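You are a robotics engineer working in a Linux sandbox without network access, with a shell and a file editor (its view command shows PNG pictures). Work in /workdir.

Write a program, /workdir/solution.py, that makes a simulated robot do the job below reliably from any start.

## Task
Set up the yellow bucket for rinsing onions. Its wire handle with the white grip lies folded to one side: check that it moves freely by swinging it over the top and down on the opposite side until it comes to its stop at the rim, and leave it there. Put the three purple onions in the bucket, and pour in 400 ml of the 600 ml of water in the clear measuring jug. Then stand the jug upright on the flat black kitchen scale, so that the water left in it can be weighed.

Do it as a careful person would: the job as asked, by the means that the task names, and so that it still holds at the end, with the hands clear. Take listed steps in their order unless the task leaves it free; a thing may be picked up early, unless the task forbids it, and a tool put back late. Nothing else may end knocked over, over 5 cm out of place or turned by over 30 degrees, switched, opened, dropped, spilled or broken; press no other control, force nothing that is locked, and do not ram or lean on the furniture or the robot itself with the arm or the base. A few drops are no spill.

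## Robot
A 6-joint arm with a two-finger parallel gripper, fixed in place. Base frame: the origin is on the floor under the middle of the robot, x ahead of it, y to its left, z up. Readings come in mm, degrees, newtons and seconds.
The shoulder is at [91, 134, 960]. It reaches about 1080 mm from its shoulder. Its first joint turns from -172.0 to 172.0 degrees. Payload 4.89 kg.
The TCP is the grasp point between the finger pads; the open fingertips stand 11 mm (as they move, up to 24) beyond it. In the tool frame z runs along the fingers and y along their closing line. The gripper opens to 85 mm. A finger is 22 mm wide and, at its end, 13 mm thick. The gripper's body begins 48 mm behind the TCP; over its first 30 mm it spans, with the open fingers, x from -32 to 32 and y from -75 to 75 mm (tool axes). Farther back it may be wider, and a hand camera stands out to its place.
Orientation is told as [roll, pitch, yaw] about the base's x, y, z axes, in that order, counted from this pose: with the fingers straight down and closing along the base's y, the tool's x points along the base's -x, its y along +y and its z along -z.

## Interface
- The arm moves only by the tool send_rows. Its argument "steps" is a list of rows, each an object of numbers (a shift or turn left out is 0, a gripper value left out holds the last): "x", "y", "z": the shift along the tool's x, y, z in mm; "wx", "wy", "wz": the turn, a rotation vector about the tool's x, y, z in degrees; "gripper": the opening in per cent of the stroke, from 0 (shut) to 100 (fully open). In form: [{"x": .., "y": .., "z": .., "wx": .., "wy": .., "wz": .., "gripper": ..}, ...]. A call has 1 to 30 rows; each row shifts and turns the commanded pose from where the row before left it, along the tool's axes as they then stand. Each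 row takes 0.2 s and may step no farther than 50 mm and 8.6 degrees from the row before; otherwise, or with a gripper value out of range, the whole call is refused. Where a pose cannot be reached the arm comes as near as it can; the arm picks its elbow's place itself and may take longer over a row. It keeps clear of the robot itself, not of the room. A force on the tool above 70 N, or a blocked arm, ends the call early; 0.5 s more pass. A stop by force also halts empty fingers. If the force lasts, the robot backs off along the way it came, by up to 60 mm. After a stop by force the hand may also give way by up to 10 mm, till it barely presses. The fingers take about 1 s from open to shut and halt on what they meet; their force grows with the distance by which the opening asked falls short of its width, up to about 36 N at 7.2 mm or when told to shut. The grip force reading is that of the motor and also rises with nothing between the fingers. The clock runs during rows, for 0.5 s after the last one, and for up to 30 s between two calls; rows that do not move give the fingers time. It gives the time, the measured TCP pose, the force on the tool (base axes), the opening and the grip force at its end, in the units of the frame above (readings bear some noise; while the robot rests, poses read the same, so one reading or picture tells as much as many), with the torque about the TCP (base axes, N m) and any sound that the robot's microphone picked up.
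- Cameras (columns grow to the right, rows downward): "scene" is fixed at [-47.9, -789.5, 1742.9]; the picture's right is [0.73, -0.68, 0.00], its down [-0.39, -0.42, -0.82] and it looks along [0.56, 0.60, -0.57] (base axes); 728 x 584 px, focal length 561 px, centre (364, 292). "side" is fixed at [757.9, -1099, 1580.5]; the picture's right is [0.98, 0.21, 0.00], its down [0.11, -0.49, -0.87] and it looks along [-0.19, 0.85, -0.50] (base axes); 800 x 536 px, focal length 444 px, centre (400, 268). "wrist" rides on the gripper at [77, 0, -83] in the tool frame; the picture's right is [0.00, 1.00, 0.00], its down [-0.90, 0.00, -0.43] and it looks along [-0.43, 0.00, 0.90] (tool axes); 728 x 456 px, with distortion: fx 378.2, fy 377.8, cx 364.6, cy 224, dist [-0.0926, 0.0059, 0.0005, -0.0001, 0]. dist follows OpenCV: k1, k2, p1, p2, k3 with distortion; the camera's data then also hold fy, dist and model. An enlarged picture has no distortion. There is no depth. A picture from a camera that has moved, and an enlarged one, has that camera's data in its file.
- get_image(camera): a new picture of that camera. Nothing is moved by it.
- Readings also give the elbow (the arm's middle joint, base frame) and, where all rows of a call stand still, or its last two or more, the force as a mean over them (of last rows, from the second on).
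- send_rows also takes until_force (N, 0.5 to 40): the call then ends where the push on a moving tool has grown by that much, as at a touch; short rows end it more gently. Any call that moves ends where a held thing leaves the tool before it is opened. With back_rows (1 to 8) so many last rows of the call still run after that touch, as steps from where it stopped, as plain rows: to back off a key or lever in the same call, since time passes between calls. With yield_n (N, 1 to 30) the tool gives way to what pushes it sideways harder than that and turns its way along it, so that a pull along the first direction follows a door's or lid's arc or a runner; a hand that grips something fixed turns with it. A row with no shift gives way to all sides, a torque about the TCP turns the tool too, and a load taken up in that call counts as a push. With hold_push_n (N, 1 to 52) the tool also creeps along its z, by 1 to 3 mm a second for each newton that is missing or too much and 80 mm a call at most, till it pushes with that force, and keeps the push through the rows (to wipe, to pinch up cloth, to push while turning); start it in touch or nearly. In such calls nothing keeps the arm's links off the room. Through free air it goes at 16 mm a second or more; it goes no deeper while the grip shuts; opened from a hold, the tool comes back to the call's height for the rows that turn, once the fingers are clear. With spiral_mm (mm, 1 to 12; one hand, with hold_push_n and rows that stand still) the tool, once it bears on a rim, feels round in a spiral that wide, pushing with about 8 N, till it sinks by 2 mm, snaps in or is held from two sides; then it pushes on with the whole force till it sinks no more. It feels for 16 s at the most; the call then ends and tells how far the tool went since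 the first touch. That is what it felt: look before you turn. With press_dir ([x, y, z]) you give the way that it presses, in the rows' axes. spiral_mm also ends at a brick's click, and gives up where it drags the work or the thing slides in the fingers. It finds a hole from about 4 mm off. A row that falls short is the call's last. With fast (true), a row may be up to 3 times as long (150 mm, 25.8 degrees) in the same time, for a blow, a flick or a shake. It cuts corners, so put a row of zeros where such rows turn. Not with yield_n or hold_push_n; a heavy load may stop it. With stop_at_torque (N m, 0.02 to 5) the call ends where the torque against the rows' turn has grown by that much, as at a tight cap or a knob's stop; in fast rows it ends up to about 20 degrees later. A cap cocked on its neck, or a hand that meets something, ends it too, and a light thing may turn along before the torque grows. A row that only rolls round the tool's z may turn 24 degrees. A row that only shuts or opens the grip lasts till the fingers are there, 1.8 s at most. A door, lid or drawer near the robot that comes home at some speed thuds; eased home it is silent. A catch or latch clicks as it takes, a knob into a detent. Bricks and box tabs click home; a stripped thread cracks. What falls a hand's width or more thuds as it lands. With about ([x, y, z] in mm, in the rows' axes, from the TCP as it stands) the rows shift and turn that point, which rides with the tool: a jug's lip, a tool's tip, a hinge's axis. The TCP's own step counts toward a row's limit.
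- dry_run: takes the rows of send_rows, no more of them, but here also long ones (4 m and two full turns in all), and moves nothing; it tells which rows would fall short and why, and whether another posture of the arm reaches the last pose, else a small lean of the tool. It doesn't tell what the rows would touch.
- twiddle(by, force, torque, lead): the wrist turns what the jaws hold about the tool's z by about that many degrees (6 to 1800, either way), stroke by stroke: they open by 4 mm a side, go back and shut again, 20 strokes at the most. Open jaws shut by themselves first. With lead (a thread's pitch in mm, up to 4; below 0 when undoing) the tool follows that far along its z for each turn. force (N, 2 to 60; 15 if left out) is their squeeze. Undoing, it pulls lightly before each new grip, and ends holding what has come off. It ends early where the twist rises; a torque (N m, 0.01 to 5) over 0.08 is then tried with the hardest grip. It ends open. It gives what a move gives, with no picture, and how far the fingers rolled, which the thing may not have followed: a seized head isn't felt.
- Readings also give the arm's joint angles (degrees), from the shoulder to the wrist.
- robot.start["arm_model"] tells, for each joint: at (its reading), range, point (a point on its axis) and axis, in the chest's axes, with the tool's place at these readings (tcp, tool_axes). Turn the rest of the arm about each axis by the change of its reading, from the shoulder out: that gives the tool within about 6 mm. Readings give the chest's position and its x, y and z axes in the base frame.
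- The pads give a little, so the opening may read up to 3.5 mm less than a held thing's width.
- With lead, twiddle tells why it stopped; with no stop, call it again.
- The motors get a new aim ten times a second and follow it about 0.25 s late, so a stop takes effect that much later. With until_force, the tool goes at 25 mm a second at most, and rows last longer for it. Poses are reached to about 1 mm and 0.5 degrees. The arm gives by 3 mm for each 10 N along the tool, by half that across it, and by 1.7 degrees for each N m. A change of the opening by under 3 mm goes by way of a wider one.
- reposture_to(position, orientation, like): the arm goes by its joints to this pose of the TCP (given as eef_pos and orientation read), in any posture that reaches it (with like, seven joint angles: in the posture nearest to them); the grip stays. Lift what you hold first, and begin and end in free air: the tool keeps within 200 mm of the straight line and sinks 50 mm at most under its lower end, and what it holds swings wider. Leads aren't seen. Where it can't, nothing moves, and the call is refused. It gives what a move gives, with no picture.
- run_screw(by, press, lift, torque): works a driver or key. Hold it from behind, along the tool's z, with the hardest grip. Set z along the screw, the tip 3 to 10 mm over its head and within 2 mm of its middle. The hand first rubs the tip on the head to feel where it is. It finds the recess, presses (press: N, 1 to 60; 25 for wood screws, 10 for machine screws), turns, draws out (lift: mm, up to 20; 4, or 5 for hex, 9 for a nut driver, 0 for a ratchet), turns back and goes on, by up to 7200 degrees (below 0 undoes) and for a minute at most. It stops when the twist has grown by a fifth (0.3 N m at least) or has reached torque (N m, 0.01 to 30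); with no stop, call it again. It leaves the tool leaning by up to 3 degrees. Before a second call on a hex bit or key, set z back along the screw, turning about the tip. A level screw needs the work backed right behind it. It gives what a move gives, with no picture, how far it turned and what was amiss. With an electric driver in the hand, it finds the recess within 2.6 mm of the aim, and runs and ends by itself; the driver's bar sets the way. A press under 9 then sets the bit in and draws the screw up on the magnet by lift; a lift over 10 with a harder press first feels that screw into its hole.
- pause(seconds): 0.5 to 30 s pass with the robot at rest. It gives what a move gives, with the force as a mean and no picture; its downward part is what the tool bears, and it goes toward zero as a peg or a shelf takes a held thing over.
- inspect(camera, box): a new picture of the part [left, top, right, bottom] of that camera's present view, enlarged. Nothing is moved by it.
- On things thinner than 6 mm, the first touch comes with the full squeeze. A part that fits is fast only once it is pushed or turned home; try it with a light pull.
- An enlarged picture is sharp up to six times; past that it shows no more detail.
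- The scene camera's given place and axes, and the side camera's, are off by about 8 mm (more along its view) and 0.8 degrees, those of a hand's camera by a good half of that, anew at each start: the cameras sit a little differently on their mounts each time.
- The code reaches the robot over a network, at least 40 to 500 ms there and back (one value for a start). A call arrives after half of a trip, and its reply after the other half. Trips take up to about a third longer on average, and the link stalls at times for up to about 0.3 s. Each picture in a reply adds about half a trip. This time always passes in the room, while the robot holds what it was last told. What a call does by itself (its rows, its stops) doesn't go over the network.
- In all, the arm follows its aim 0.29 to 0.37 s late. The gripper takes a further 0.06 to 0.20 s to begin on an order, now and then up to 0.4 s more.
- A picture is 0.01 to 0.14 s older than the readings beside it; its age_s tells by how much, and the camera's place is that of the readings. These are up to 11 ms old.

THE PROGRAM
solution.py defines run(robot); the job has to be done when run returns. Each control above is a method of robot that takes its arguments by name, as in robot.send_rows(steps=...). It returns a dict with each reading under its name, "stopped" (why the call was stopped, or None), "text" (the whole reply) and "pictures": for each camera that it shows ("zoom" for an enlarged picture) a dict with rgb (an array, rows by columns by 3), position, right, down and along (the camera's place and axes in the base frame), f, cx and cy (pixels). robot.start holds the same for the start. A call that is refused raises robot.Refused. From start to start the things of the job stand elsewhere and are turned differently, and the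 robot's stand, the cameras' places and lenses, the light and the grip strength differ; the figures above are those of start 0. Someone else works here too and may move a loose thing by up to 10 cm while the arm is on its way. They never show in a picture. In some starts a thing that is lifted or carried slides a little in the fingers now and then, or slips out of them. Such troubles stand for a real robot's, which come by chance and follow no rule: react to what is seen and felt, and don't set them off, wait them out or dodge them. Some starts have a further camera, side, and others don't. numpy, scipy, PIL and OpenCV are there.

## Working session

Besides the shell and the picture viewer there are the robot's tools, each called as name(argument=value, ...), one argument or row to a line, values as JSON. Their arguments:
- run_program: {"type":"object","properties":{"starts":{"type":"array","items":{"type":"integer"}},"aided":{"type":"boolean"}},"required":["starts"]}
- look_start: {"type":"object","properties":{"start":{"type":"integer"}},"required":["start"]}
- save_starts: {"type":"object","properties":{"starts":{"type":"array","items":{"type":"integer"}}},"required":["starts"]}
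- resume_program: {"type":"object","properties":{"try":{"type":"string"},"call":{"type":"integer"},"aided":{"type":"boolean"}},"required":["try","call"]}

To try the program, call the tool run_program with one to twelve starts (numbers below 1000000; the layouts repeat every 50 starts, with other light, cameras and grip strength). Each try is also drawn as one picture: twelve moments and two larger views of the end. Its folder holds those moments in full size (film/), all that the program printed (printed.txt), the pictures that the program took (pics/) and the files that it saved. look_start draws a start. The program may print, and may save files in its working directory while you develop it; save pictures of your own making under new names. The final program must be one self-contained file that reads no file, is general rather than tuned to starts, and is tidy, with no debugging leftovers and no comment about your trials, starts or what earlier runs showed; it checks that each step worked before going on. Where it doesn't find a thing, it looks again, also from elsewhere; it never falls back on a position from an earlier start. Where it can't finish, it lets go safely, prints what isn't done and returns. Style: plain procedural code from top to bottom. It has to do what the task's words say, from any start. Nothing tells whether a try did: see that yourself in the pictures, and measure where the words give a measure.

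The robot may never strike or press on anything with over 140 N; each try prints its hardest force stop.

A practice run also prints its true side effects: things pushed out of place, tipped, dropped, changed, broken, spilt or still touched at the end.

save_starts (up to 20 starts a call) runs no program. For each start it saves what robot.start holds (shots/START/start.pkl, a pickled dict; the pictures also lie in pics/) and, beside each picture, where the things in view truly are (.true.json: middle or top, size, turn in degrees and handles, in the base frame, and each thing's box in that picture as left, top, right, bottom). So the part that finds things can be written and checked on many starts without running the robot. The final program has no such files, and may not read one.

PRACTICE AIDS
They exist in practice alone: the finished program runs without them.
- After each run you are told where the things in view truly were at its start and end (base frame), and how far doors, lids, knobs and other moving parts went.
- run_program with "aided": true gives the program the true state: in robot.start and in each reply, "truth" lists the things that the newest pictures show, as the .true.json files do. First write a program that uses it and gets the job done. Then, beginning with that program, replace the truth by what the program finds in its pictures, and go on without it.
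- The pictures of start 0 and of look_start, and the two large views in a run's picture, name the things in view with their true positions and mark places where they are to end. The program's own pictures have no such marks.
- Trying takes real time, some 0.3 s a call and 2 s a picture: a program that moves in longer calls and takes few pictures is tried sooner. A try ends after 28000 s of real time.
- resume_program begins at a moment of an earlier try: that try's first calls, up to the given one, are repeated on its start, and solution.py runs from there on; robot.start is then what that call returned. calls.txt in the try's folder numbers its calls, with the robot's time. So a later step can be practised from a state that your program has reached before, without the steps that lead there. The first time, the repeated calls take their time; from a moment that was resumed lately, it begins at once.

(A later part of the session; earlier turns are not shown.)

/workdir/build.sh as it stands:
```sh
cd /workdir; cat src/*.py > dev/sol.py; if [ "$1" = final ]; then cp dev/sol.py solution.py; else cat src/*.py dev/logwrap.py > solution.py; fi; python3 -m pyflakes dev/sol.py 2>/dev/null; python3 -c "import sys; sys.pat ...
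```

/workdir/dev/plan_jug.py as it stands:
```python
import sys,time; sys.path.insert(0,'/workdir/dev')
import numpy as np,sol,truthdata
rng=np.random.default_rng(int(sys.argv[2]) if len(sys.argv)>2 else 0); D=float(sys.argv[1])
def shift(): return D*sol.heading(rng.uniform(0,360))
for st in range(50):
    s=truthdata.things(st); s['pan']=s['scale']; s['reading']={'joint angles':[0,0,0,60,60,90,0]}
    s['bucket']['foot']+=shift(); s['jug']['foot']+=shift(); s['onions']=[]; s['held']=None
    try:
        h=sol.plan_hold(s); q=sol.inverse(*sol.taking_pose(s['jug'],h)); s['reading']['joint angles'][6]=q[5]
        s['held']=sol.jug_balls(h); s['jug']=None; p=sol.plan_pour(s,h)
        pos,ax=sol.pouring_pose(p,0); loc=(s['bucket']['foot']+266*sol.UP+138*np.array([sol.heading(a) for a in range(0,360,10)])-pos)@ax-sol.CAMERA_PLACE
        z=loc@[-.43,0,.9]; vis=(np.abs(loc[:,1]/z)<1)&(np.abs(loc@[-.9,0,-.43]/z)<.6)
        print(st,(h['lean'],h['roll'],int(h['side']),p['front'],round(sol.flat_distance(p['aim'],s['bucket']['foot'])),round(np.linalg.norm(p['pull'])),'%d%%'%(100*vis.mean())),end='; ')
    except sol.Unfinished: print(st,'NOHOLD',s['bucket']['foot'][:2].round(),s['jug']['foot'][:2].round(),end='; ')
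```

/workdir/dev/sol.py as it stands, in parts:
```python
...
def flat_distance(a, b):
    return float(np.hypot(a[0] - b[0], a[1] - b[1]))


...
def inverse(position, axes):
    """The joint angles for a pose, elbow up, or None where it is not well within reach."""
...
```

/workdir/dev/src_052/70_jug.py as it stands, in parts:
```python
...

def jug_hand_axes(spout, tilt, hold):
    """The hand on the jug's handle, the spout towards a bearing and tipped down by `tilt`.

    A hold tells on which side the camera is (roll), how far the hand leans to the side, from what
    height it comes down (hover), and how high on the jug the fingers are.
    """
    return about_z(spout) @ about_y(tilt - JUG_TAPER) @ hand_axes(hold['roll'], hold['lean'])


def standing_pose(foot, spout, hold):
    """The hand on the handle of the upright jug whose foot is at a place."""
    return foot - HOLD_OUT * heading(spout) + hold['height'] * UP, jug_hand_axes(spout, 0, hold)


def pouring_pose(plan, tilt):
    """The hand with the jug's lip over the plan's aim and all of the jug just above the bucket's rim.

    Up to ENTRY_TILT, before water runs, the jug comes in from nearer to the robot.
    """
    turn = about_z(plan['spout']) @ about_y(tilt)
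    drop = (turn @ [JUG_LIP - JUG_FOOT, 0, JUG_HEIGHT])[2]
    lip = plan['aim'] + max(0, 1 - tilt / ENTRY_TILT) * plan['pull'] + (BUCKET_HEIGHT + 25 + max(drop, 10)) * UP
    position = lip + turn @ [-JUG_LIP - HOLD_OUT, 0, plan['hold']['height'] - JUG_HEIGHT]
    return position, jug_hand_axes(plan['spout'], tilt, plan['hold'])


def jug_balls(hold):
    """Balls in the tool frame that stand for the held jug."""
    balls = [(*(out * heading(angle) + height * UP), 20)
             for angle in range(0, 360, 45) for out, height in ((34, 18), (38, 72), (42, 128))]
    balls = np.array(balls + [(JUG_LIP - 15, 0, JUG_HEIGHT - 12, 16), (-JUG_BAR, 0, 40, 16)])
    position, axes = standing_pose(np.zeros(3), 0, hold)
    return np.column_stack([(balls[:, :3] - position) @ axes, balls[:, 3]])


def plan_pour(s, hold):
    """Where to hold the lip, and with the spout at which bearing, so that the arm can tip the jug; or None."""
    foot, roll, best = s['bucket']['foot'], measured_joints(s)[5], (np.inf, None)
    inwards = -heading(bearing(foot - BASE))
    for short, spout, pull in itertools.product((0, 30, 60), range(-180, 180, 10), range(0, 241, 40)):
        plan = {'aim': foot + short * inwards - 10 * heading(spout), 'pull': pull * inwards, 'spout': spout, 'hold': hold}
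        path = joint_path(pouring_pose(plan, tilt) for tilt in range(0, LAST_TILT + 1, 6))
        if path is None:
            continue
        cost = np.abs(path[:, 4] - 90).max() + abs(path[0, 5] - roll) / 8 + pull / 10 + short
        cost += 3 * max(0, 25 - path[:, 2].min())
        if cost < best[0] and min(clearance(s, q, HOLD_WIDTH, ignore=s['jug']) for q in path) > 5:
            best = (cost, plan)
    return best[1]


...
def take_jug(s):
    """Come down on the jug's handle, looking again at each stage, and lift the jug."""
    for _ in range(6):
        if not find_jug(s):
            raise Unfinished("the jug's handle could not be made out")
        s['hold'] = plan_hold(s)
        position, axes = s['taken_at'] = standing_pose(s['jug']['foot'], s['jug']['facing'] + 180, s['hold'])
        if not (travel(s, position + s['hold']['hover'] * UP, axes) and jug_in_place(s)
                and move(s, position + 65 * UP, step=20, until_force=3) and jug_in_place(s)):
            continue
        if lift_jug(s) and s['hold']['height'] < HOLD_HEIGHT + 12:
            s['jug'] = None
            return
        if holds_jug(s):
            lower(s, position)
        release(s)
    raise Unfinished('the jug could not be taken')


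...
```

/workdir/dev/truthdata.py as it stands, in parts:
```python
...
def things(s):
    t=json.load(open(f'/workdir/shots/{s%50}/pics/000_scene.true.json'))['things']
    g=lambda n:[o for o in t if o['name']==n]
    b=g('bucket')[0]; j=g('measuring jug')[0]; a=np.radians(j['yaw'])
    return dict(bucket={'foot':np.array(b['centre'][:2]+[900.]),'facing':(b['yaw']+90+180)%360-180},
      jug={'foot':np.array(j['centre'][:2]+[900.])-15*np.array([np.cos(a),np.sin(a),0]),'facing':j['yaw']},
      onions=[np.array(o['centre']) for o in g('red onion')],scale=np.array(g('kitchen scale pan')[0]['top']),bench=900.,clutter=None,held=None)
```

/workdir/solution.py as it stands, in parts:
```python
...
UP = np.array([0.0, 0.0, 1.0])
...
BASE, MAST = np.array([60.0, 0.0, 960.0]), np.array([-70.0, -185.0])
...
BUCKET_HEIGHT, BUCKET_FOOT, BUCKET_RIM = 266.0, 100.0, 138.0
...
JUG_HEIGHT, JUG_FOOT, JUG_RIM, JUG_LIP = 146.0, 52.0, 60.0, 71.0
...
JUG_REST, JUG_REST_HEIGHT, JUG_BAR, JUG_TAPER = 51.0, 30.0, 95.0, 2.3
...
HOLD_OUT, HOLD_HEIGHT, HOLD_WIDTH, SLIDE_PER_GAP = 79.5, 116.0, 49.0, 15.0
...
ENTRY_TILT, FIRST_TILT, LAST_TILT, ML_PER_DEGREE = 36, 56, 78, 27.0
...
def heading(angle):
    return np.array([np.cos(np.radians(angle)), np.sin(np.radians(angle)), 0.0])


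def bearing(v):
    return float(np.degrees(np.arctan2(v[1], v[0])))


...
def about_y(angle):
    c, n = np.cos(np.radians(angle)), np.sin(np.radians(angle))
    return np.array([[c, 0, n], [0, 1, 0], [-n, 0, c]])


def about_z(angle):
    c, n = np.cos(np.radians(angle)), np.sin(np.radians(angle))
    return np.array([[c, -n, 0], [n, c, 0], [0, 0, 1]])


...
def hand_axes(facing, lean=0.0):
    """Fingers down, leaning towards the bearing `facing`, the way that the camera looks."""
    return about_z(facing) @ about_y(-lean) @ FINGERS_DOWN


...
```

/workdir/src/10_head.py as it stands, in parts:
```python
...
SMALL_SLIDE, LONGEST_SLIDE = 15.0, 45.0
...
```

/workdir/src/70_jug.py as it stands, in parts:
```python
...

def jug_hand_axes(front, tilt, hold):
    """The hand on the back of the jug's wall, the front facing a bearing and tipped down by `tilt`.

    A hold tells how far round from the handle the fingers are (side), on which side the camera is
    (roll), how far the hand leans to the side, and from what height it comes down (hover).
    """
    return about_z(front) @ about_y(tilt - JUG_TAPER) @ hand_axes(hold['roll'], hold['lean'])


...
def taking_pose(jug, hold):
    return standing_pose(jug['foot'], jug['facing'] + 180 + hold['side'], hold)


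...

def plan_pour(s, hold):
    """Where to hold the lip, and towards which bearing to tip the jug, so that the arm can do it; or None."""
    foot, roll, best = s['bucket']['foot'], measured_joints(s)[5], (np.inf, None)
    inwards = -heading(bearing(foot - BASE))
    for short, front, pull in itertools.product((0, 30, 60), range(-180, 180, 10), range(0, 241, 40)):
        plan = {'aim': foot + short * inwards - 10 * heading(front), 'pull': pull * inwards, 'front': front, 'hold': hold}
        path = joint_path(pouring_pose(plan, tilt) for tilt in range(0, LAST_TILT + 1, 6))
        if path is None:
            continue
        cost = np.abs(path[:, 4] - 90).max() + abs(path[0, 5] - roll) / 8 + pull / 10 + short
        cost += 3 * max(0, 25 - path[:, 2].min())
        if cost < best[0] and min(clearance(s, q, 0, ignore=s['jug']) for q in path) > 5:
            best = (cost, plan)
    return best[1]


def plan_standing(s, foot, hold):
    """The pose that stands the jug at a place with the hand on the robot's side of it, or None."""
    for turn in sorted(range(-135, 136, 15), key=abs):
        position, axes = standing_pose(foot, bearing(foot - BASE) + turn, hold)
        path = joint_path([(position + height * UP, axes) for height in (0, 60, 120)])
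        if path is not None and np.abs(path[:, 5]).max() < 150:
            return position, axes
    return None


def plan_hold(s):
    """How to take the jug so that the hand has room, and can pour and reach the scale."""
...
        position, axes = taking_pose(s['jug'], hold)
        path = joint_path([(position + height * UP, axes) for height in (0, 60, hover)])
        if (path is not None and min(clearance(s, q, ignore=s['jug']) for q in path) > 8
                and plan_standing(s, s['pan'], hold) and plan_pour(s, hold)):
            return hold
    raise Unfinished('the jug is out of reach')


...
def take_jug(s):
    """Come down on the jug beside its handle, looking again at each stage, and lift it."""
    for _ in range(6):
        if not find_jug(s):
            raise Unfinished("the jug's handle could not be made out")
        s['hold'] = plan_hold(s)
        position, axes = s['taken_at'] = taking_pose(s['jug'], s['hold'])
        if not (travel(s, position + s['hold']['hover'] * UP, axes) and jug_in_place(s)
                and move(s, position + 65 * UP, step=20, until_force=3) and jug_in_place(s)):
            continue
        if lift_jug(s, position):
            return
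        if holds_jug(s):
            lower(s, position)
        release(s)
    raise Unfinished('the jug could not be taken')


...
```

View /workdir/m.png

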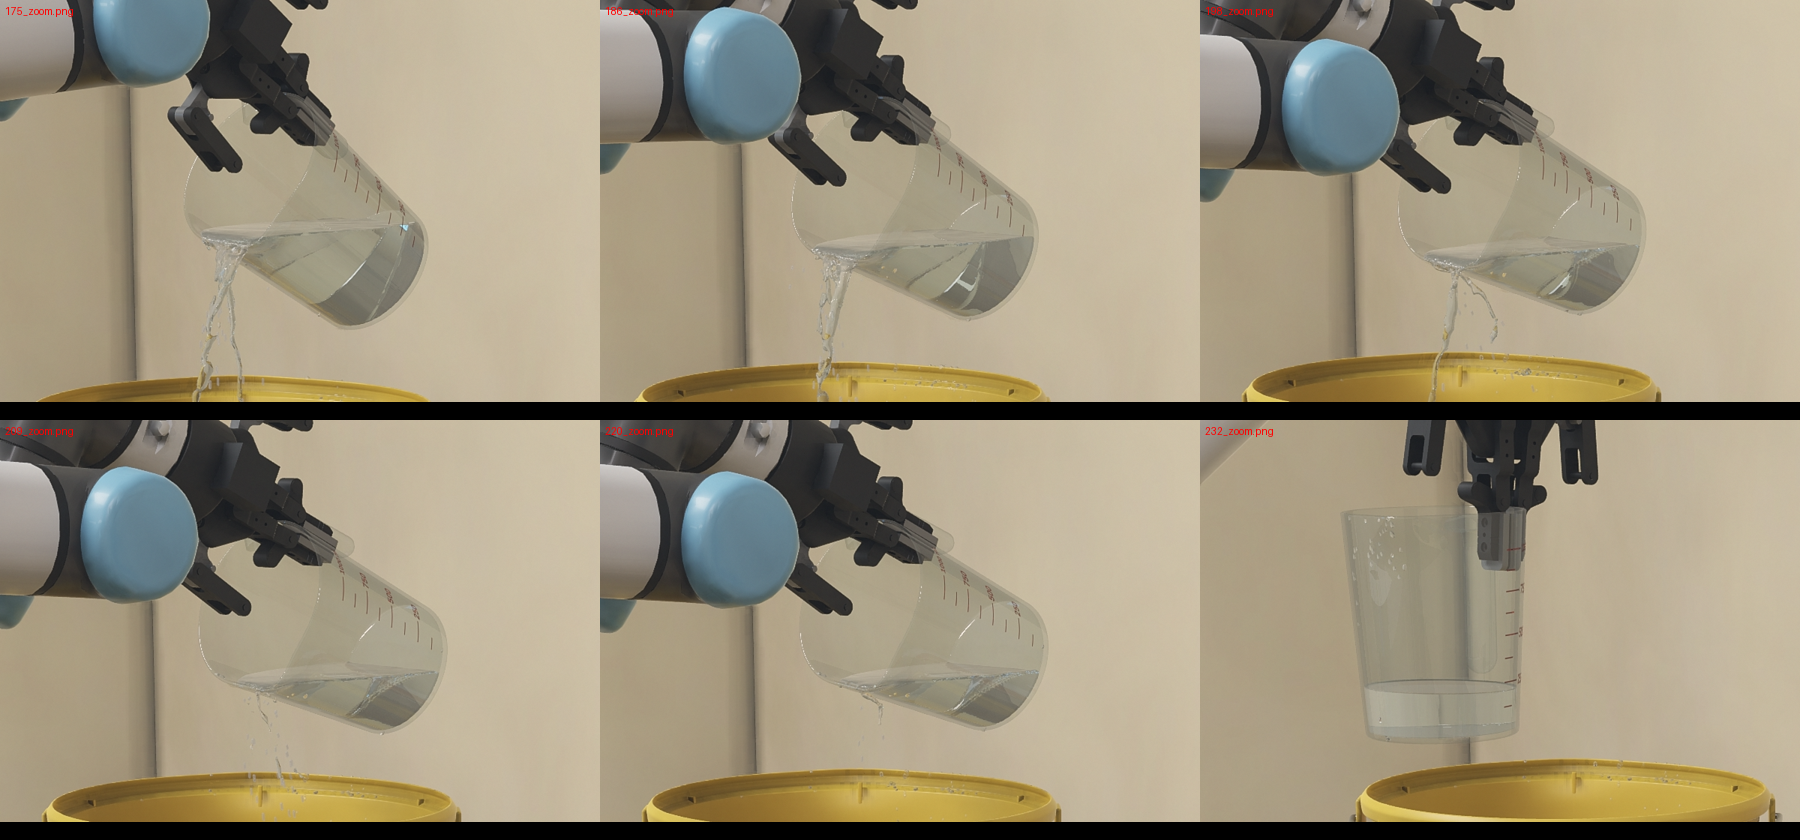

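View /workdir/runs/057_start523/film.png

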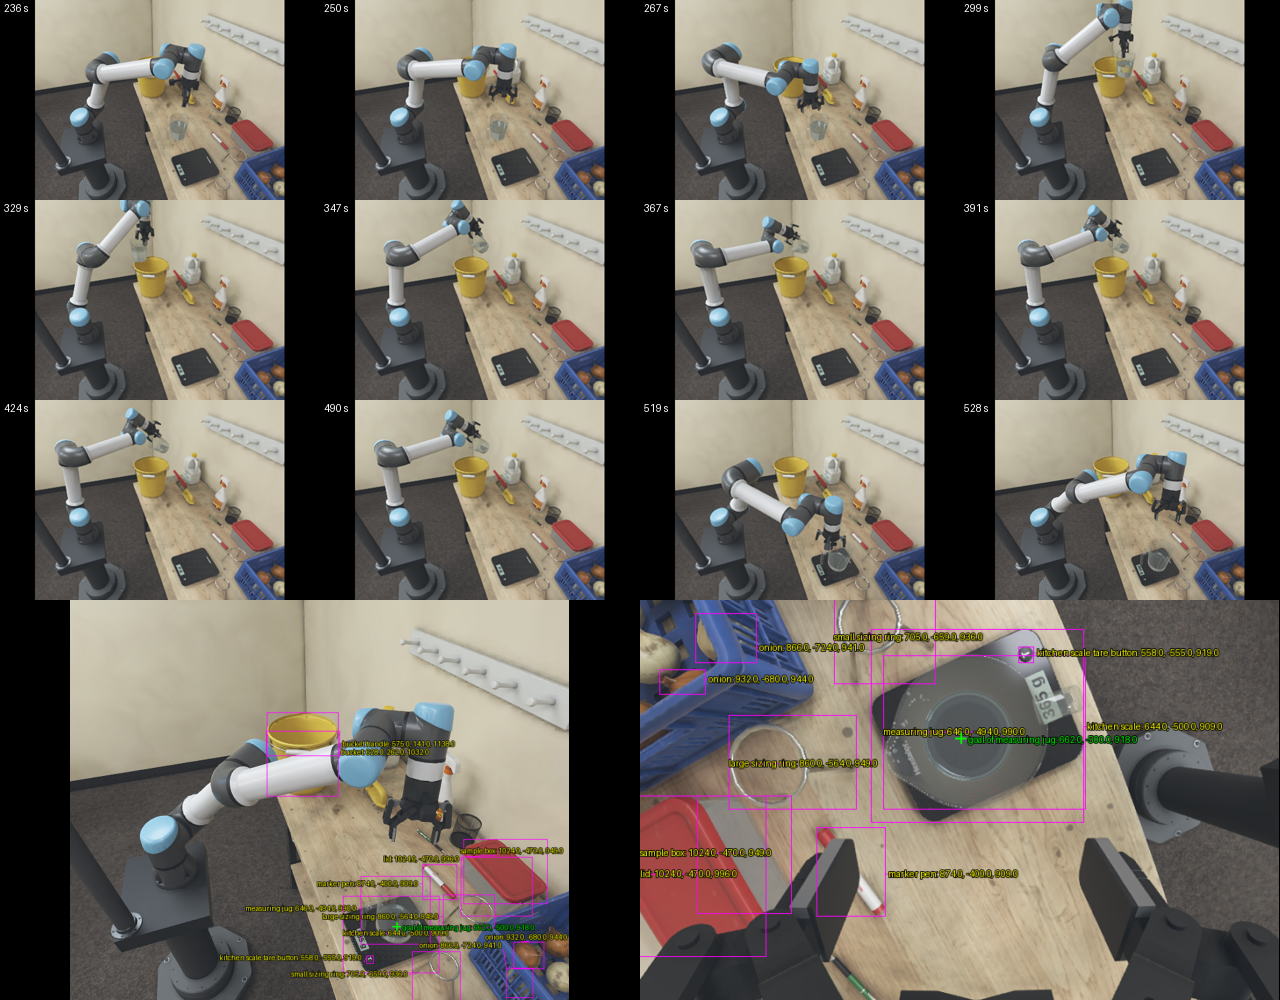

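```bash
cd /workdir && python3 - <<'E'
p='src/70_jug.py'; t=open(p).read()
a=t.index('def jug_hand_axes'); b=t.index('def plan_pour(')
t=t[:a]+'''def jug_hand_axes(spout, tilt, hold):
    """The hand on the jug's wall, the spout towards a bearing and tipped down by `tilt`.

    A hold tells how far round from the handle the fingers are (side), on which side the camera is
    (roll), how far the hand leans to the side, and from what height it comes down (hover).
    """
    on_wall = about_z(hold['side']) @ about_y(-JUG_TAPER) @ hand_axes(hold['roll'], hold['lean'])
    return about_z(spout) @ about_y(tilt) @ on_wall


def standing_pose(foot, spout, hold):
    """The hand on the wall of the upright jug whose foot is at a place."""
    return foot - HOLD_OUT * heading(spout + hold['side']) + HOLD_HEIGHT * UP, jug_hand_axes(spout, 0, hold)


def pouring_pose(plan, tilt):
    """The hand with the jug's lip over the plan's aim, and the jug above the bucket's rim even if it slides.

    Up to ENTRY_TILT, before water runs, the jug comes in from nearer to the robot.
    """
    turn = about_z(plan['spout']) @ about_y(tilt)
    drop = (turn @ [JUG_LIP - JUG_FOOT, 0, JUG_HEIGHT + LONGEST_SLIDE])[2]
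    lip = plan['aim'] + max(0, 1 - tilt / ENTRY_TILT) * plan['pull'] + (BUCKET_HEIGHT + 12 + max(drop, 25)) * UP
    from_lip = standing_pose(np.array([-JUG_LIP, 0, -JUG_HEIGHT]), 0, plan['hold'])[0]
    return lip + turn @ from_lip, jug_hand_axes(plan['spout'], tilt, plan['hold'])


def in_tool_frame(point, hold):
    """Where a point that is measured from the jug's foot lies for the hand that holds it."""
    position, axes = standing_pose(np.zeros(3), 0, hold)
    return (point - position) @ axes


def jug_balls(hold):
    """Balls in the tool frame that stand for the held jug, and for the room that it takes if it slides."""
    rings = itertools.product(range(0, 360, 45), ((34, 20 - LONGEST_SLIDE), (35, 22), (38, 72), (42, 128)))
    balls = [(angle, out, height, 20) for angle, (out, height) in rings]
    balls += [(0, JUG_LIP - 15, JUG_HEIGHT - 12, 16), (180, JUG_BAR, 40, 16), (180, JUG_BAR, 40 - LONGEST_SLIDE, 16)]
    return np.array([(*in_tool_frame(out * heading(angle) + height * UP, hold), radius)
                     for angle, out, height, radius in balls])


'''+t[b:]
t=t.replace("Where to hold the lip, and towards which bearing to tip the jug, so that the arm can do it; or None.","Where to hold the lip, and with the spout at which bearing, so that the arm can tip the jug; or None.")
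t=t.replace('front','spout')
t=t.replace("taking_pose(s['jug'], hold)","standing_pose(s['jug']['foot'], s['jug']['facing'] + 180, hold)").replace("taking_pose(s['jug'], s['hold'])","standing_pose(s['jug']['foot'], s['jug']['facing'] + 180, s['hold'])")
t=t.replace("standing_pose(foot, bearing(foot - BASE) + turn, hold)","standing_pose(foot, bearing(foot - BASE) + turn - hold['side'], hold)")
open(p,'w').write(t)
E
sh build.sh; cp dev/final_053.py solution.py
sed -i "s/sol.taking_pose(s\['jug'\],h)/sol.standing_pose(s['jug']['foot'],s['jug']['facing']+180,h)/; s/p\['front'\]/p['spout']/" dev/plan_jug.py;  (python3 dev/plan_jug.py 0 > /tmp/p0.txt & python3 dev/plan_jug.py 100 1 > /tmp/p1.txt & wait); cat /tmp/p0.txt; echo; echo; cat /tmp/p1.txt
```

```text
Still running in the background as job /tmp/bash_jobs.1000/e66d5ddd6d44 (pid 10016).
```

```bash
uptime; ps aux --sort=-%cpu | head -6 | cut -c1-200; cat /tmp/p0.txt /tmp/p1.txt; cat /tmp/bash_jobs.1000/e66d5ddd6d44/stderr
```

```text
 02:47:39 up 10:30,  0 users,  load average: 2.13, 1.98, 1.29
USER       PID %CPU %MEM    VSZ   RSS TTY      STAT START   TIME COMMAND
agent    10114 33.3  0.1   7112  4204 ?        R    02:47   0:00 ps aux --sort=-%cpu
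root         1  0.6  0.3  67808 13352 ?        S<Ll Dec21   4:04 /process_api --firecracker-init --addr 0.0.0.0:2024 --max-ws-buffer-size 32768 --block-local-connections --log-vsock-port 5002 --contro
```

```bash
cd /workdir; kill -- -$(cat /tmp/bash_jobs.1000/e66d5ddd6d44/pid); cat > dev/plan_pour2.py <<'E'
import sys,time; sys.path.insert(0,'/workdir/dev')
import numpy as np,sol,truthdata
for st in map(int,sys.argv[1:]):
    s=truthdata.things(st); s['pan']=s['scale']; s['reading']={'joint angles':[0,0,0,60,60,90,0]}; s['onions']=[]; s['held']=None
    out=[]
    for roll in (90,-90):
        for side in (-32,32):
            h={'side':side,'lean':0,'roll':roll,'hover':120}; t=time.time()
            q=sol.inverse(*sol.standing_pose(s['jug']['foot'],s['jug']['facing']+180,h))
            p=sol.plan_pour(s,h)
            out.append((roll,side,q is not None,sol.plan_standing(s,s['pan'],h) is not None,p and (p['spout'],round(sol.flat_distance(p['aim'],s['bucket']['foot'])),round(np.linalg.norm(p['pull']))),'%.1fs'%(time.time()-t)))
    print(st,s['bucket']['foot'][:2].round(),out,flush=True)
E
timeout 100 python3 dev/plan_pour2.py 0 17 23; sed -n '/^def plan_pour/,/^def load/p' src/70_jug.py
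```

```text
0 [619. 173.] [(90, -32, True, True, (-180, 10, 120), '5.7s'), (90, 32, True, True, (-170, 10, 120), '5.7s'), (-90, -32, True, True, (-180, 10, 120), '6.0s'), (-90, 32, True, True, (-170, 10, 120), '6.4s')]
17 [711. 225.] [(90, -32, True, True, (-180, 10, 240), '4.0s'), (90, 32, True, True, (-160, 10, 240), '3.8s'), (-90, -32, True, True, (-180, 10, 240), '3.5s'), (-90, 32, False, True, (-160, 10, 240), '3.4s')]
23 [627. 269.] [(90, -32, True, True, (-170, 10, 160), '5.4s'), (90, 32, False, True, (-160, 10, 160), '5.2s'), (-90, -32, True, True, (-170, 10, 160), '5.2s'), (-90, 32, True, True, (-160, 10, 160), '4.9s')]
def plan_pour(s, hold):
    """Where to hold the lip, and with the spout at which bearing, so that the arm can tip the jug; or None."""
    foot, roll, best = s['bucket']['foot'], measured_joints(s)[5], (np.inf, None)
    inwards = -heading(bearing(foot - BASE))
    for short, spout, pull in itertools.product((0, 30, 60), range(-180, 180, 10), range(0, 241, 40)):
        plan = {'aim': foot + short * inwards - 10 * heading(spout), 'pull': pull * inwards, 'spout': spout, 'hold': hold}
        path = joint_path(pouring_pose(plan, tilt) for tilt in range(0, LAST_TILT + 1, 6))
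        if path is None:
            continue
        cost = np.abs(path[:, 4] - 90).max() + abs(path[0, 5] - roll) / 8 + pull / 10 + short
        cost += 3 * max(0, 25 - path[:, 2].min())
        if cost < best[0] and min(clearance(s, q, 0, ignore=s['jug']) for q in path) > 5:
            best = (cost, plan)
    return best[1]


def plan_standing(s, foot, hold):
    """The pose that stands the jug at a place with the hand on the robot's side of it, or None."""
    for turn in sorted(range(-135, 136, 15), key=abs):
        position, axes = standing_pose(foot, bearing(foot - BASE) + turn - hold['side'], hold)
        path = joint_path([(position + height * UP, axes) for height in (0, 60, 120)])
        if path is not None and np.abs(path[:, 5]).max() < 150:
            return position, axes
    return None


def plan_hold(s):
    """How to take the jug so that the hand has room, and can pour and reach the scale."""
    for hover, lean, roll, side in itertools.product((120, 70), (0, 8, -8), (90, -90), (-HOLD_SIDE, HOLD_SIDE)):
        hold = {'side': side, 'lean': lean, 'roll': roll, 'hover': hover}
        position, axes = standing_pose(s['jug']['foot'], s['jug']['facing'] + 180, hold)
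        path = joint_path([(position + height * UP, axes) for height in (0, 60, hover)])
        if (path is not None and min(clearance(s, q, ignore=s['jug']) for q in path) > 8
                and plan_standing(s, s['pan'], hold) and plan_pour(s, hold)):
            return hold
    raise Unfinished('the jug is out of reach')


def load(s, seconds):
```

```bash
cd /workdir; sh build.sh; grep -c "" solution.py
```

```text
1608
```

run_program(
  starts=[523,347,329,307,328,342],
)

```text
start 523: the program ran to its end; ended at 533 s after 195 calls; force stops 0; side effects: spilled 9 ml or g; something was spilt; picture: runs/058_start523/film.png
truly, at the start (base frame, mm): bucket handle middle [682.0, 390.0, 1138.0], turned to -93.0 degrees (shut 93.0, open -93.0); red onion middle [608.0, -123.0, 932.0], turned 155.0 degrees; bucket middle [627.0, 269.0, 1032.0], turned -24.0 degrees; red onion middle [644.0, -4.0, 931.0], turned 153.0 degrees; red onion middle [842.0, -123.0, 926.0], turned 4.0 degrees; measuring jug middle [633.0, -272.0, 972.0], turned -157.0 degrees; kitchen scale pan top [662.0, -500.0, 918.0], turned -90.0 degrees
truly, at the end (base frame, mm): bucket handle middle [574.0, 143.0, 1138.0], turned to 93.0 degrees (shut 93.0, open -93.0); red onion middle [641.0, 262.0, 936.0], turned -160.0 degrees; bucket middle [628.0, 264.0, 1032.0], turned -24.0 degrees; red onion middle [692.0, 307.0, 930.0], turned 17.0 degrees; red onion middle [679.0, 214.0, 931.0], turned 138.0 degrees; measuring jug middle [647.0, -495.0, 990.0], turned 174.0 degrees; kitchen scale pan top [662.0, -500.0, 918.0], turned -90.0 degrees; kitchen scale middle [644.0, -500.0, 909.0], turned -90.0 degrees; large sizing ring middle [860.0, -564.0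, 949.0], turned 0.0 degrees; small sizing ring middle [705.0, -659.0, 936.0], turned 0.0 degrees; kitchen scale tare button middle [558.0, -555.0, 919.0], slid to -0.0 (shut 0.0, open 2.0); marker pen middle [874.0, -400.0, 909.0], turned -82.0 degrees; lid middle [1024.0, -470.0, 996.0], turned -90.0 degrees; onion middle [866.0, -724.0, 941.0], turned 0.0 degrees; onion middle [932.0, -680.0, 944.0], turned 0.0 degrees; sample box middle [1024.0, -470.0, 949.0], turned -90.0 degrees
truly, parts that move: bucket handle turns from 93 (shut) to -93 (open) degrees: -93 at the start, -93 to 93 on the way, 93 at the end; kitchen scale tare button slides from 0 (shut) to 2 (open) mm: -0 at the start, -0 to -0 on the way, -0 at the end; spray bottle trigger turns from 0 (shut) to 20 (open) degrees: -0 at the start, -0 to -0 on the way, -0 at the end; left packing bench drawer slides from 0 (shut) to 415 (open) mm: 0 at the start, 0 to 0 on the way, 0 at the end; right packing bench drawer slides from 0 (shut) to 415 (open) mm: 0 at the start, 0 to 0 on the way, 0 at the end
The job is done; 394 ml were poured.

start 347: the program ran to its end; ended at 483 s after 176 calls; force stops 0; side effects: none; picture: runs/058_start347/film.png
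truly, at the start (base frame, mm): bucket handle middle [492.0, 252.0, 1138.0], turned to -93.0 degrees (shut 93.0, open -93.0); red onion middle [574.0, -65.0, 932.0], turned 75.0 degrees; bucket middle [624.0, 268.0, 1032.0], turned 97.0 degrees; red onion middle [772.0, -22.0, 931.0], turned 85.0 degrees; red onion middle [704.0, -162.0, 926.0], turned -9.0 degrees; measuring jug middle [764.0, -301.0, 972.0], turned 91.0 degrees; kitchen scale pan top [662.0, -500.0, 918.0], turned -90.0 degrees
truly, at the end (base frame, mm): bucket handle middle [754.0, 287.0, 1138.0], turned to 93.0 degrees (shut 93.0, open -93.0); red onion middle [636.0, 264.0, 936.0], turned 69.0 degrees; bucket middle [622.0, 273.0, 1032.0], turned 96.0 degrees; red onion middle [697.0, 281.0, 931.0], turned 164.0 degrees; red onion middle [646.0, 346.0, 932.0], turned -18.0 degrees; measuring jug middle [644.0, -494.0, 990.0], turned 174.0 degrees; kitchen scale pan top [662.0, -500.0, 918.0], turned -90.0 degrees; kitchen scale middle [644.0, -500.0, 909.0], turned -90.0 degrees; large sizing ring middle [860.0, -564.0, 949.0], turned 0.0 degrees; small sizing ring middle [705.0, -659.0, 936.0], turned 0.0 degrees; kitchen scale tare button middle [558.0, -555.0, 919.0], slid to -0.0 (shut 0.0, open 2.0); marker pen middle [874.0, -400.0, 909.0], turned -82.0 degrees; lid middle [1024.0, -470.0, 996.0], turned -90.0 degrees; onion middle [866.0, -724.0, 941.0], turned 0.0 degrees; onion middle [932.0, -680.0, 944.0], turned 0.0 degrees; sample box middle [1024.0, -470.0, 949.0], turned -90.0 degrees
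truly, parts that move: bucket handle turns from 93 (shut) to -93 (open) degrees: -93 at the start, -93 to 93 on the way, 93 at the end; kitchen scale tare button slides from 0 (shut) to 2 (open) mm: -0 at the start, -0 to -0 on the way, -0 at the end; spray bottle trigger turns from 0 (shut) to 20 (open) degrees: -0 at the start, -0 to -0 on the way, -0 at the end; left packing bench drawer slides from 0 (shut) to 415 (open) mm: 0 at the start, 0 to 0 on the way, 0 at the end; right packing bench drawer slides from 0 (shut) to 415 (open) mm: 0 at the start, 0 to 0 on the way, 0 at the end
The job is done; 399 ml were poured.

start 329: the program ran to its end; ended at 534 s after 177 calls; force stops 0; side effects: none; picture: runs/058_start329/film.png
truly, at the start (base frame, mm): bucket handle middle [498.0, 29.0, 1138.0], turned to -93.0 degrees (shut 93.0, open -93.0); red onion middle [429.0, -243.0, 932.0], turned 126.0 degrees; bucket middle [531.0, 158.0, 1032.0], turned 166.0 degrees; red onion middle [497.0, -137.0, 931.0], turned -103.0 degrees; red onion middle [725.0, -321.0, 926.0], turned -89.0 degrees; measuring jug middle [577.0, -287.0, 972.0], turned 85.0 degrees; kitchen scale pan top [562.0, -550.0, 918.0], turned -90.0 degrees
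truly, at the end (base frame, mm): bucket handle middle [572.0, 288.0, 1138.0], turned to 93.0 degrees (shut 93.0, open -93.0); red onion middle [508.0, 124.0, 936.0], turned 133.0 degrees; bucket middle [537.0, 160.0, 1032.0], turned 165.0 degrees; red onion middle [592.0, 198.0, 934.0], turned 31.0 degrees; red onion middle [526.0, 230.0, 928.0], turned -33.0 degrees; measuring jug middle [550.0, -539.0, 990.0], turned 167.0 degrees; kitchen scale pan top [562.0, -550.0, 918.0], turned -90.0 degrees; large sizing ring middle [760.0, -614.0, 949.0], turned 0.0 degrees; kitchen scale middle [544.0, -550.0, 909.0], turned -90.0 degrees; small sizing ring middle [605.0, -709.0, 936.0], turned 0.0 degrees; kitchen scale tare button middle [458.0, -605.0, 919.0], slid to -0.0 (shut 0.0, open 2.0); marker pen middle [774.0, -450.0, 909.0], turned -82.0 degrees; lid middle [924.0, -520.0, 996.0], turned -90.0 degrees; onion middle [766.0, -774.0, 941.0], turned 0.0 degrees; onion middle [832.0, -730.0, 944.0], turned 0.0 degrees; sample box middle [924.0, -520.0, 949.0], turned -90.0 degrees
truly, parts that move: bucket handle turns from 93 (shut) to -93 (open) degrees: -93 at the start, -93 to 93 on the way, 93 at the end; spray bottle trigger turns from 0 (shut) to 20 (open) degrees: -0 at the start, -0 to -0 on the way, -0 at the end; kitchen scale tare button slides from 0 (shut) to 2 (open) mm: -0 at the start, -0 to -0 on the way, -0 at the end; left packing bench drawer slides from 0 (shut) to 415 (open) mm: 0 at the start, 0 to 0 on the way, 0 at the end; right packing bench drawer slides from 0 (shut) to 415 (open) mm: 0 at the start, 0 to 0 on the way, 0 at the end
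The job is done; 401 ml were poured.

start 307: the program ran to its end; ended at 475 s after 173 calls; force stops 0; side effects: none; picture: runs/058_start307/film.png
truly, at the start (base frame, mm): bucket handle middle [680.0, 37.0, 1138.0], turned to -93.0 degrees (shut 93.0, open -93.0); red onion middle [568.0, -21.0, 932.0], turned -1.0 degrees; bucket middle [680.0, 170.0, 1032.0], turned -180.0 degrees; red onion middle [712.0, -23.0, 931.0], turned 126.0 degrees; red onion middle [850.0, -150.0, 926.0], turned -76.0 degrees; measuring jug middle [624.0, -269.0, 972.0], turned 87.0 degrees; kitchen scale pan top [662.0, -550.0, 918.0], turned -90.0 degrees
truly, at the end (base frame, mm): bucket handle middle [683.0, 305.0, 1138.0], turned to 93.0 degrees (shut 93.0, open -93.0); red onion middle [704.0, 149.0, 936.0], turned 20.0 degrees; bucket middle [682.0, 173.0, 1032.0], turned 180.0 degrees; red onion middle [632.0, 195.0, 934.0], turned -177.0 degrees; red onion middle [726.0, 232.0, 929.0], turned -118.0 degrees; measuring jug middle [647.0, -546.0, 990.0], turned 172.0 degrees; kitchen scale pan top [662.0, -550.0, 918.0], turned -90.0 degrees; kitchen scale middle [644.0, -550.0, 909.0], turned -90.0 degrees; large sizing ring middle [860.0, -614.0, 949.0], turned 0.0 degrees; small sizing ring middle [705.0, -709.0, 936.0], turned 0.0 degrees; kitchen scale tare button middle [558.0, -605.0, 919.0], slid to -0.0 (shut 0.0, open 2.0); marker pen middle [874.0, -450.0, 909.0], turned -82.0 degrees; lid middle [1024.0, -520.0, 996.0], turned -90.0 degrees; onion middle [866.0, -774.0, 941.0], turned 0.0 degrees; onion middle [932.0, -730.0, 944.0], turned 0.0 degrees; sample box middle [1024.0, -520.0, 949.0], turned -90.0 degrees
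truly, parts that move: bucket handle turns from 93 (shut) to -93 (open) degrees: -93 at the start, -93 to 93 on the way, 93 at the end; kitchen scale tare button slides from 0 (shut) to 2 (open) mm: -0 at the start, -0 to -0 on the way, -0 at the end; spray bottle trigger turns from 0 (shut) to 20 (open) degrees: -0 at the start, -0 to -0 on the way, -0 at the end; left packing bench drawer slides from 0 (shut) to 415 (open) mm: 0 at the start, 0 to 0 on the way, 0 at the end; right packing bench drawer slides from 0 (shut) to 415 (open) mm: 0 at the start, 0 to 0 on the way, 0 at the end
The job is done; 398 ml were poured.

start 328: the program ran to its end; ended at 500 s after 170 calls; force stops 0; side effects: none; picture: runs/058_start328/film.png
truly, at the start (base frame, mm): bucket handle middle [619.0, 312.0, 1138.0], turned to -93.0 degrees (shut 93.0, open -93.0); red onion middle [512.0, -42.0, 932.0], turned -38.0 degrees; bucket middle [597.0, 181.0, 1032.0], turned -9.0 degrees; red onion middle [901.0, 17.0, 931.0], turned -8.0 degrees; red onion middle [781.0, -267.0, 926.0], turned 179.0 degrees; measuring jug middle [615.0, -204.0, 972.0], turned 176.0 degrees; kitchen scale pan top [612.0, -500.0, 918.0], turned -90.0 degrees
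truly, at the end (base frame, mm): bucket handle middle [577.0, 47.0, 1138.0], turned to 93.0 degrees (shut 93.0, open -93.0); red onion middle [567.0, 188.0, 936.0], turned -8.0 degrees; bucket middle [598.0, 178.0, 1032.0], turned -9.0 degrees; red onion middle [567.0, 118.0, 934.0], turned 25.0 degrees; red onion middle [611.0, 227.0, 931.0], turned -67.0 degrees; measuring jug middle [600.0, -496.0, 990.0], turned 172.0 degrees; kitchen scale pan top [612.0, -500.0, 918.0], turned -90.0 degrees; large sizing ring middle [810.0, -564.0, 949.0], turned 0.0 degrees; kitchen scale middle [594.0, -500.0, 909.0], turned -90.0 degrees; small sizing ring middle [655.0, -659.0, 936.0], turned 0.0 degrees; kitchen scale tare button middle [508.0, -555.0, 919.0], slid to -0.0 (shut 0.0, open 2.0); marker pen middle [824.0, -400.0, 909.0], turned -82.0 degrees; lid middle [974.0, -470.0, 996.0], turned -90.0 degrees; onion middle [816.0, -724.0, 941.0], turned 0.0 degrees; onion middle [882.0, -680.0, 944.0], turned 0.0 degrees; sample box middle [974.0, -470.0, 949.0], turned -90.0 degrees
truly, parts that move: bucket handle turns from 93 (shut) to -93 (open) degrees: -93 at the start, -93 to 93 on the way, 93 at the end; kitchen scale tare button slides from 0 (shut) to 2 (open) mm: -0 at the start, -0 to -0 on the way, -0 at the end; spray bottle trigger turns from 0 (shut) to 20 (open) degrees: -0 at the start, -0 to -0 on the way, -0 at the end
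The job is done; 403 ml were poured.

start 342: the program ran to its end; ended at 548 s after 176 calls; force stops 0; side effects: none; picture: runs/058_start342/film.png
truly, at the start (base frame, mm): bucket handle middle [703.0, 221.0, 1138.0], turned to -93.0 degrees (shut 93.0, open -93.0); red onion middle [525.0, -40.0, 932.0], turned -137.0 degrees; bucket middle [575.0, 254.0, 1032.0], turned -104.0 degrees; red onion middle [687.0, -21.0, 931.0], turned 61.0 degrees; red onion middle [565.0, -148.0, 926.0], turned -74.0 degrees; measuring jug middle [665.0, -314.0, 972.0], turned -95.0 degrees; kitchen scale pan top [562.0, -550.0, 918.0], turned -90.0 degrees
truly, at the end (base frame, mm): bucket handle middle [443.0, 292.0, 1138.0], turned to 93.0 degrees (shut 93.0, open -93.0); red onion middle [584.0, 264.0, 936.0], turned -100.0 degrees; bucket middle [571.0, 257.0, 1032.0], turned -105.0 degrees; red onion middle [648.0, 278.0, 934.0], turned 73.0 degrees; red onion middle [515.0, 211.0, 929.0], turned -74.0 degrees; measuring jug middle [559.0, -531.0, 990.0], turned 99.0 degrees; kitchen scale pan top [562.0, -550.0, 918.0], turned -90.0 degrees; large sizing ring middle [760.0, -614.0, 949.0], turned 0.0 degrees; kitchen scale middle [544.0, -550.0, 909.0], turned -90.0 degrees; small sizing ring middle [605.0, -709.0, 936.0], turned 0.0 degrees; kitchen scale tare button middle [458.0, -605.0, 919.0], slid to -0.0 (shut 0.0, open 2.0); marker pen middle [774.0, -450.0, 909.0], turned -82.0 degrees; lid middle [924.0, -520.0, 996.0], turned -90.0 degrees; onion middle [766.0, -774.0, 941.0], turned 0.0 degrees; onion middle [832.0, -730.0, 944.0], turned 0.0 degrees; sample box middle [924.0, -520.0, 949.0], turned -90.0 degrees
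truly, parts that move: bucket handle turns from 93 (shut) to -93 (open) degrees: -93 at the start, -93 to 93 on the way, 93 at the end; spray bottle trigger turns from 0 (shut) to 20 (open) degrees: -0 at the start, -0 to -0 on the way, -0 at the end; kitchen scale tare button slides from 0 (shut) to 2 (open) mm: -0 at the start, -0 to -0 on the way, -0 at the end; left packing bench drawer slides from 0 (shut) to 415 (open) mm: 0 at the start, 0 to 0 on the way, 0 at the end; right packing bench drawer slides from 0 (shut) to 415 (open) mm: 0 at the start, 0 to 0 on the way, 0 at the end
The job is done; 392 ml were poured.
```

```bash
cd /workdir; cp dev/final_053.py solution.py; for s in 523 347 329 307 328 342; do echo == $s; sed -n '/find_jug/,$p' runs/058_start$s/notes.txt | grep -E "jug_slide|load|STOP|plan_hold|bring_jug|see_scale|see_bucket|on_pan|SLOW" | sed 's/the force on the tool changed.*got at//' | cut -c1-150 | tail -32; done
```

```text
== 523
 105 t=   0.0 plan_hold -> {side:-32.0,lean:0,roll:90,hover:120}  (4.1s)
 115 t= 271.6 load -> 763.5  (0.0s)
 116 STOP stopped in row 11: the held thing left the tool; the commanded pose is now the measured one at [590.4, -255.7, 1197.6] gap 0.2
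 127 t=   0.0 plan_hold -> {side:-32.0,lean:0,roll:90,hover:120}  (5.0s)
 137 t= 319.7 load -> 753.3  (0.0s)
 140 t=   0.0 jug_slide -> 2.0  (0.5s)
 144 t=   0.0 see_bucket -> [[630.8, 266.9, 899.4],None]  (0.5s)
 145 t= 347.2 bring_jug_to_bucket -> {aim:[638.4, 266.9, 899.4],pull:[-145.0, -67.6, -0.0],spout:-170,hold:{side:-32.0,lean:0,roll:90,hover:120}}  (6.
 147 t=   0.0 jug_slide -> 8.0  (0.5s)
 148 SLOW pause 20 32s
 148 t= 369.4 load -> 753.3  (0.0s)
 150 SLOW send_rows 8 41s
 151 SLOW send_rows 8 52s
 152 SLOW pause 1 40s
 153 SLOW pause 1 29s
 154 SLOW pause 1 28s
 155 SLOW send_rows 7 31s
 157 t= 397.8 load -> 536.2  (0.0s)
 165 SLOW pause 20 39s
 165 t= 431.2 load -> 396.5  (0.0s)
 173 SLOW pause 20 29s
 173 t= 463.8 load -> 373.1  (0.0s)
 181 t= 496.4 load -> 358.8  (0.0s)
 187 t=   0.0 see_scale_in_place -> True  (0.0s)
 189 STOP stopped in row 11:  [619.6, -460.5, 1038.1] gap 3.2
 195 t=   0.0 see_jug_on_pan -> True  (0.0s)
== 347
  85 STOP stopped in row 13:  [636.7, 277.7, 1003.7] gap 56.2
 102 STOP stopped in row 13:  [637.9, 276.8, 1004.3] gap 58.2
 107 t=   0.0 see_bucket -> [[621.2, 273.6, 899.3],186.2]  (0.5s)
 116 t=   0.0 plan_hold -> {side:-32.0,lean:0,roll:90,hover:120}  (3.1s)
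 126 t= 304.7 load -> 753.3  (0.0s)
 129 t=   0.0 jug_slide -> 2.0  (0.5s)
 133 t=   0.0 see_bucket -> [[623.3, 274.9, 899.3],None]  (0.5s)
 134 t= 325.8 bring_jug_to_bucket -> {aim:[631.0, 275.4, 899.3],pull:[-143.8, -70.1, -0.0],spout:-170,hold:{side:-32.0,lean:0,roll:90,hover:120}}  (4.
 136 t=   0.0 jug_slide -> 0.0  (0.5s)
 137 t= 348.3 load -> 758.4  (0.0s)
 139 SLOW send_rows 8 30s
 140 SLOW send_rows 8 50s
 141 SLOW pause 1 42s
 142 SLOW pause 1 42s
 143 SLOW pause 1 39s
 144 SLOW send_rows 7 42s
 146 t= 377.7 load -> 544.3  (0.0s)
 154 t= 411.9 load -> 397.6  (0.0s)
 162 SLOW pause 20 25s
 162 t= 445.2 load -> 359.8  (0.0s)
 168 t=   0.0 see_scale_in_place -> True  (0.0s)
 170 STOP stopped in row 11:  [616.6, -460.3, 1037.9] gap 3.0
 176 t=   0.0 see_jug_on_pan -> True  (0.0s)
== 329
 106 t=   0.0 plan_hold -> {side:-32.0,lean:0,roll:90,hover:120}  (6.3s)
 116 t= 303.4 load -> 769.6  (0.0s)
 119 t=   0.0 jug_slide -> 4.0  (0.5s)
 123 t=   0.0 see_bucket -> [None,None]  (0.5s)
 126 t=   0.0 see_bucket -> [[537.2, 159.8, 898.4],None]  (0.5s)
 127 t= 339.0 bring_jug_to_bucket -> {aim:[547.6, 160.2, 898.4],pull:[-37.9, -12.7, -0.0],spout:-180,hold:{side:-32.0,lean:0,roll:90,hover:120}}  (9.1
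 129 t=   0.0 jug_slide -> 12.0  (0.5s)
 130 t= 361.9 load -> 766.6  (0.0s)
 131 SLOW send_rows 27 25s
 133 SLOW send_rows 8 51s
 134 SLOW pause 1 46s
 135 SLOW pause 1 44s
 136 SLOW pause 1 41s
 137 SLOW send_rows 7 36s
 139 t= 392.3 load -> 531.1  (0.0s)
 147 t= 427.2 load -> 399.6  (0.0s)
 155 SLOW pause 20 28s
 155 t= 461.5 load -> 386.3  (0.0s)
 163 SLOW pause 20 25s
 163 t= 495.9 load -> 366.0  (0.0s)
 169 t=   0.0 see_scale_in_place -> True  (0.0s)
 171 STOP stopped in row 7:  [525.8, -501.9, 1067.1] gap 2.4
 177 t=   0.0 see_jug_on_pan -> True  (0.0s)
== 307
 105 t=   0.0 plan_hold -> {side:-32.0,lean:0,roll:90,hover:120}  (3.8s)
 115 t= 267.9 load -> 748.2  (0.0s)
 118 t=   0.0 jug_slide -> 6.0  (0.5s)
 122 t=   0.0 see_bucket -> [[684.0, 173.5, 899.6],271.9]  (0.4s)
 123 t= 288.5 bring_jug_to_bucket -> {aim:[693.5, 172.5, 899.6],pull:[-192.8, -53.3, -0.0],spout:-180,hold:{side:-32.0,lean:0,roll:90,hover:120}}  (6.
 125 t=   0.0 jug_slide -> 4.0  (0.5s)
 126 t= 310.8 load -> 764.5  (0.0s)
 129 SLOW send_rows 8 33s
 130 SLOW pause 1 31s
 131 SLOW pause 1 36s
 132 SLOW pause 1 38s
 133 SLOW send_rows 7 44s
 135 t= 338.9 load -> 521.9  (0.0s)
 143 SLOW pause 20 26s
 143 t= 372.2 load -> 405.7  (0.0s)
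 151 SLOW pause 20 27s
 151 t= 405.0 load -> 374.1  (0.0s)
 159 SLOW pause 20 28s
 159 t= 437.5 load -> 367.0  (0.0s)
 165 t=   0.0 see_scale_in_place -> True  (0.0s)
 167 STOP stopped in row 10:  [620.0, -511.0, 1044.3] gap 3.1
 173 t=   0.0 see_jug_on_pan -> True  (0.0s)
== 328
 107 t=   0.0 plan_hold -> {side:-32.0,lean:0,roll:90,hover:120}  (6.0s)
 117 t= 300.8 load -> 767.6  (0.0s)
 120 t=   0.0 jug_slide -> 0.0  (0.5s)
 124 t=   0.0 see_bucket -> [None,None]  (0.5s)
 127 t=   0.0 see_bucket -> [[592.2, 189.3, 899.7],None]  (0.5s)
 128 t= 339.8 bring_jug_to_bucket -> {aim:[609.9, 178.4, 899.7],pull:[-76.0, -25.1, -0.0],spout:-180,hold:{side:-32.0,lean:0,roll:90,hover:120}}  (8.1
 130 t=   0.0 jug_slide -> 2.0  (0.5s)
 131 t= 362.7 load -> 757.4  (0.0s)
 132 SLOW send_rows 26 26s
 134 SLOW send_rows 8 45s
 135 SLOW pause 1 46s
 136 SLOW pause 1 43s
 137 SLOW pause 1 40s
 138 SLOW send_rows 7 36s
 140 t= 392.5 load -> 560.7  (0.0s)
 148 t= 427.4 load -> 411.8  (0.0s)
 156 t= 461.6 load -> 354.7  (0.0s)
 162 t=   0.0 see_scale_in_place -> True  (0.0s)
 164 STOP stopped in row 9:  [572.1, -460.2, 1052.6] gap 2.8
 170 t=   0.0 see_jug_on_pan -> True  (0.0s)
== 342
  85 STOP stopped in row 14:  [584.8, 248.1, 1001.1] gap 55.7
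 102 STOP stopped in row 14:  [585.7, 262.2, 995.9] gap 56.6
 107 t=   0.0 see_bucket -> [[569.7, 256.3, 899.0],345.4]  (0.5s)
 116 t=   0.0 plan_hold -> {side:32.0,lean:0,roll:90,hover:120}  (5.8s)
 126 t= 349.1 load -> 768.6  (0.0s)
 129 t=   0.0 jug_slide -> 2.0  (0.5s)
 133 t=   0.0 see_bucket -> [[569.2, 256.7, 899.0],None]  (0.4s)
 134 t= 378.7 bring_jug_to_bucket -> {aim:[579.1, 259.7, 899.0],pull:[-107.2, -53.9, -0.0],spout:-160,hold:{side:32.0,lean:0,roll:90,hover:120}}  (8.2
 136 t=   0.0 jug_slide -> 12.0  (0.5s)
 137 SLOW pause 20 26s
 137 t= 402.3 load -> 762.5  (0.0s)
 139 SLOW send_rows 8 38s
 140 SLOW send_rows 8 60s
 141 SLOW pause 1 49s
 142 SLOW pause 1 47s
 143 SLOW pause 1 37s
 144 SLOW send_rows 7 35s
 146 t= 434.4 load -> 540.3  (0.0s)
 154 SLOW pause 20 29s
 154 t= 471.2 load -> 407.7  (0.0s)
 162 t= 507.2 load -> 370.0  (0.0s)
 168 t=   0.0 see_scale_in_place -> True  (0.0s)
 170 STOP stopped in row 11:  [524.2, -504.5, 1041.6] gap 3.1
 176 t=   0.0 see_jug_on_pan -> True  (0.0s)
```

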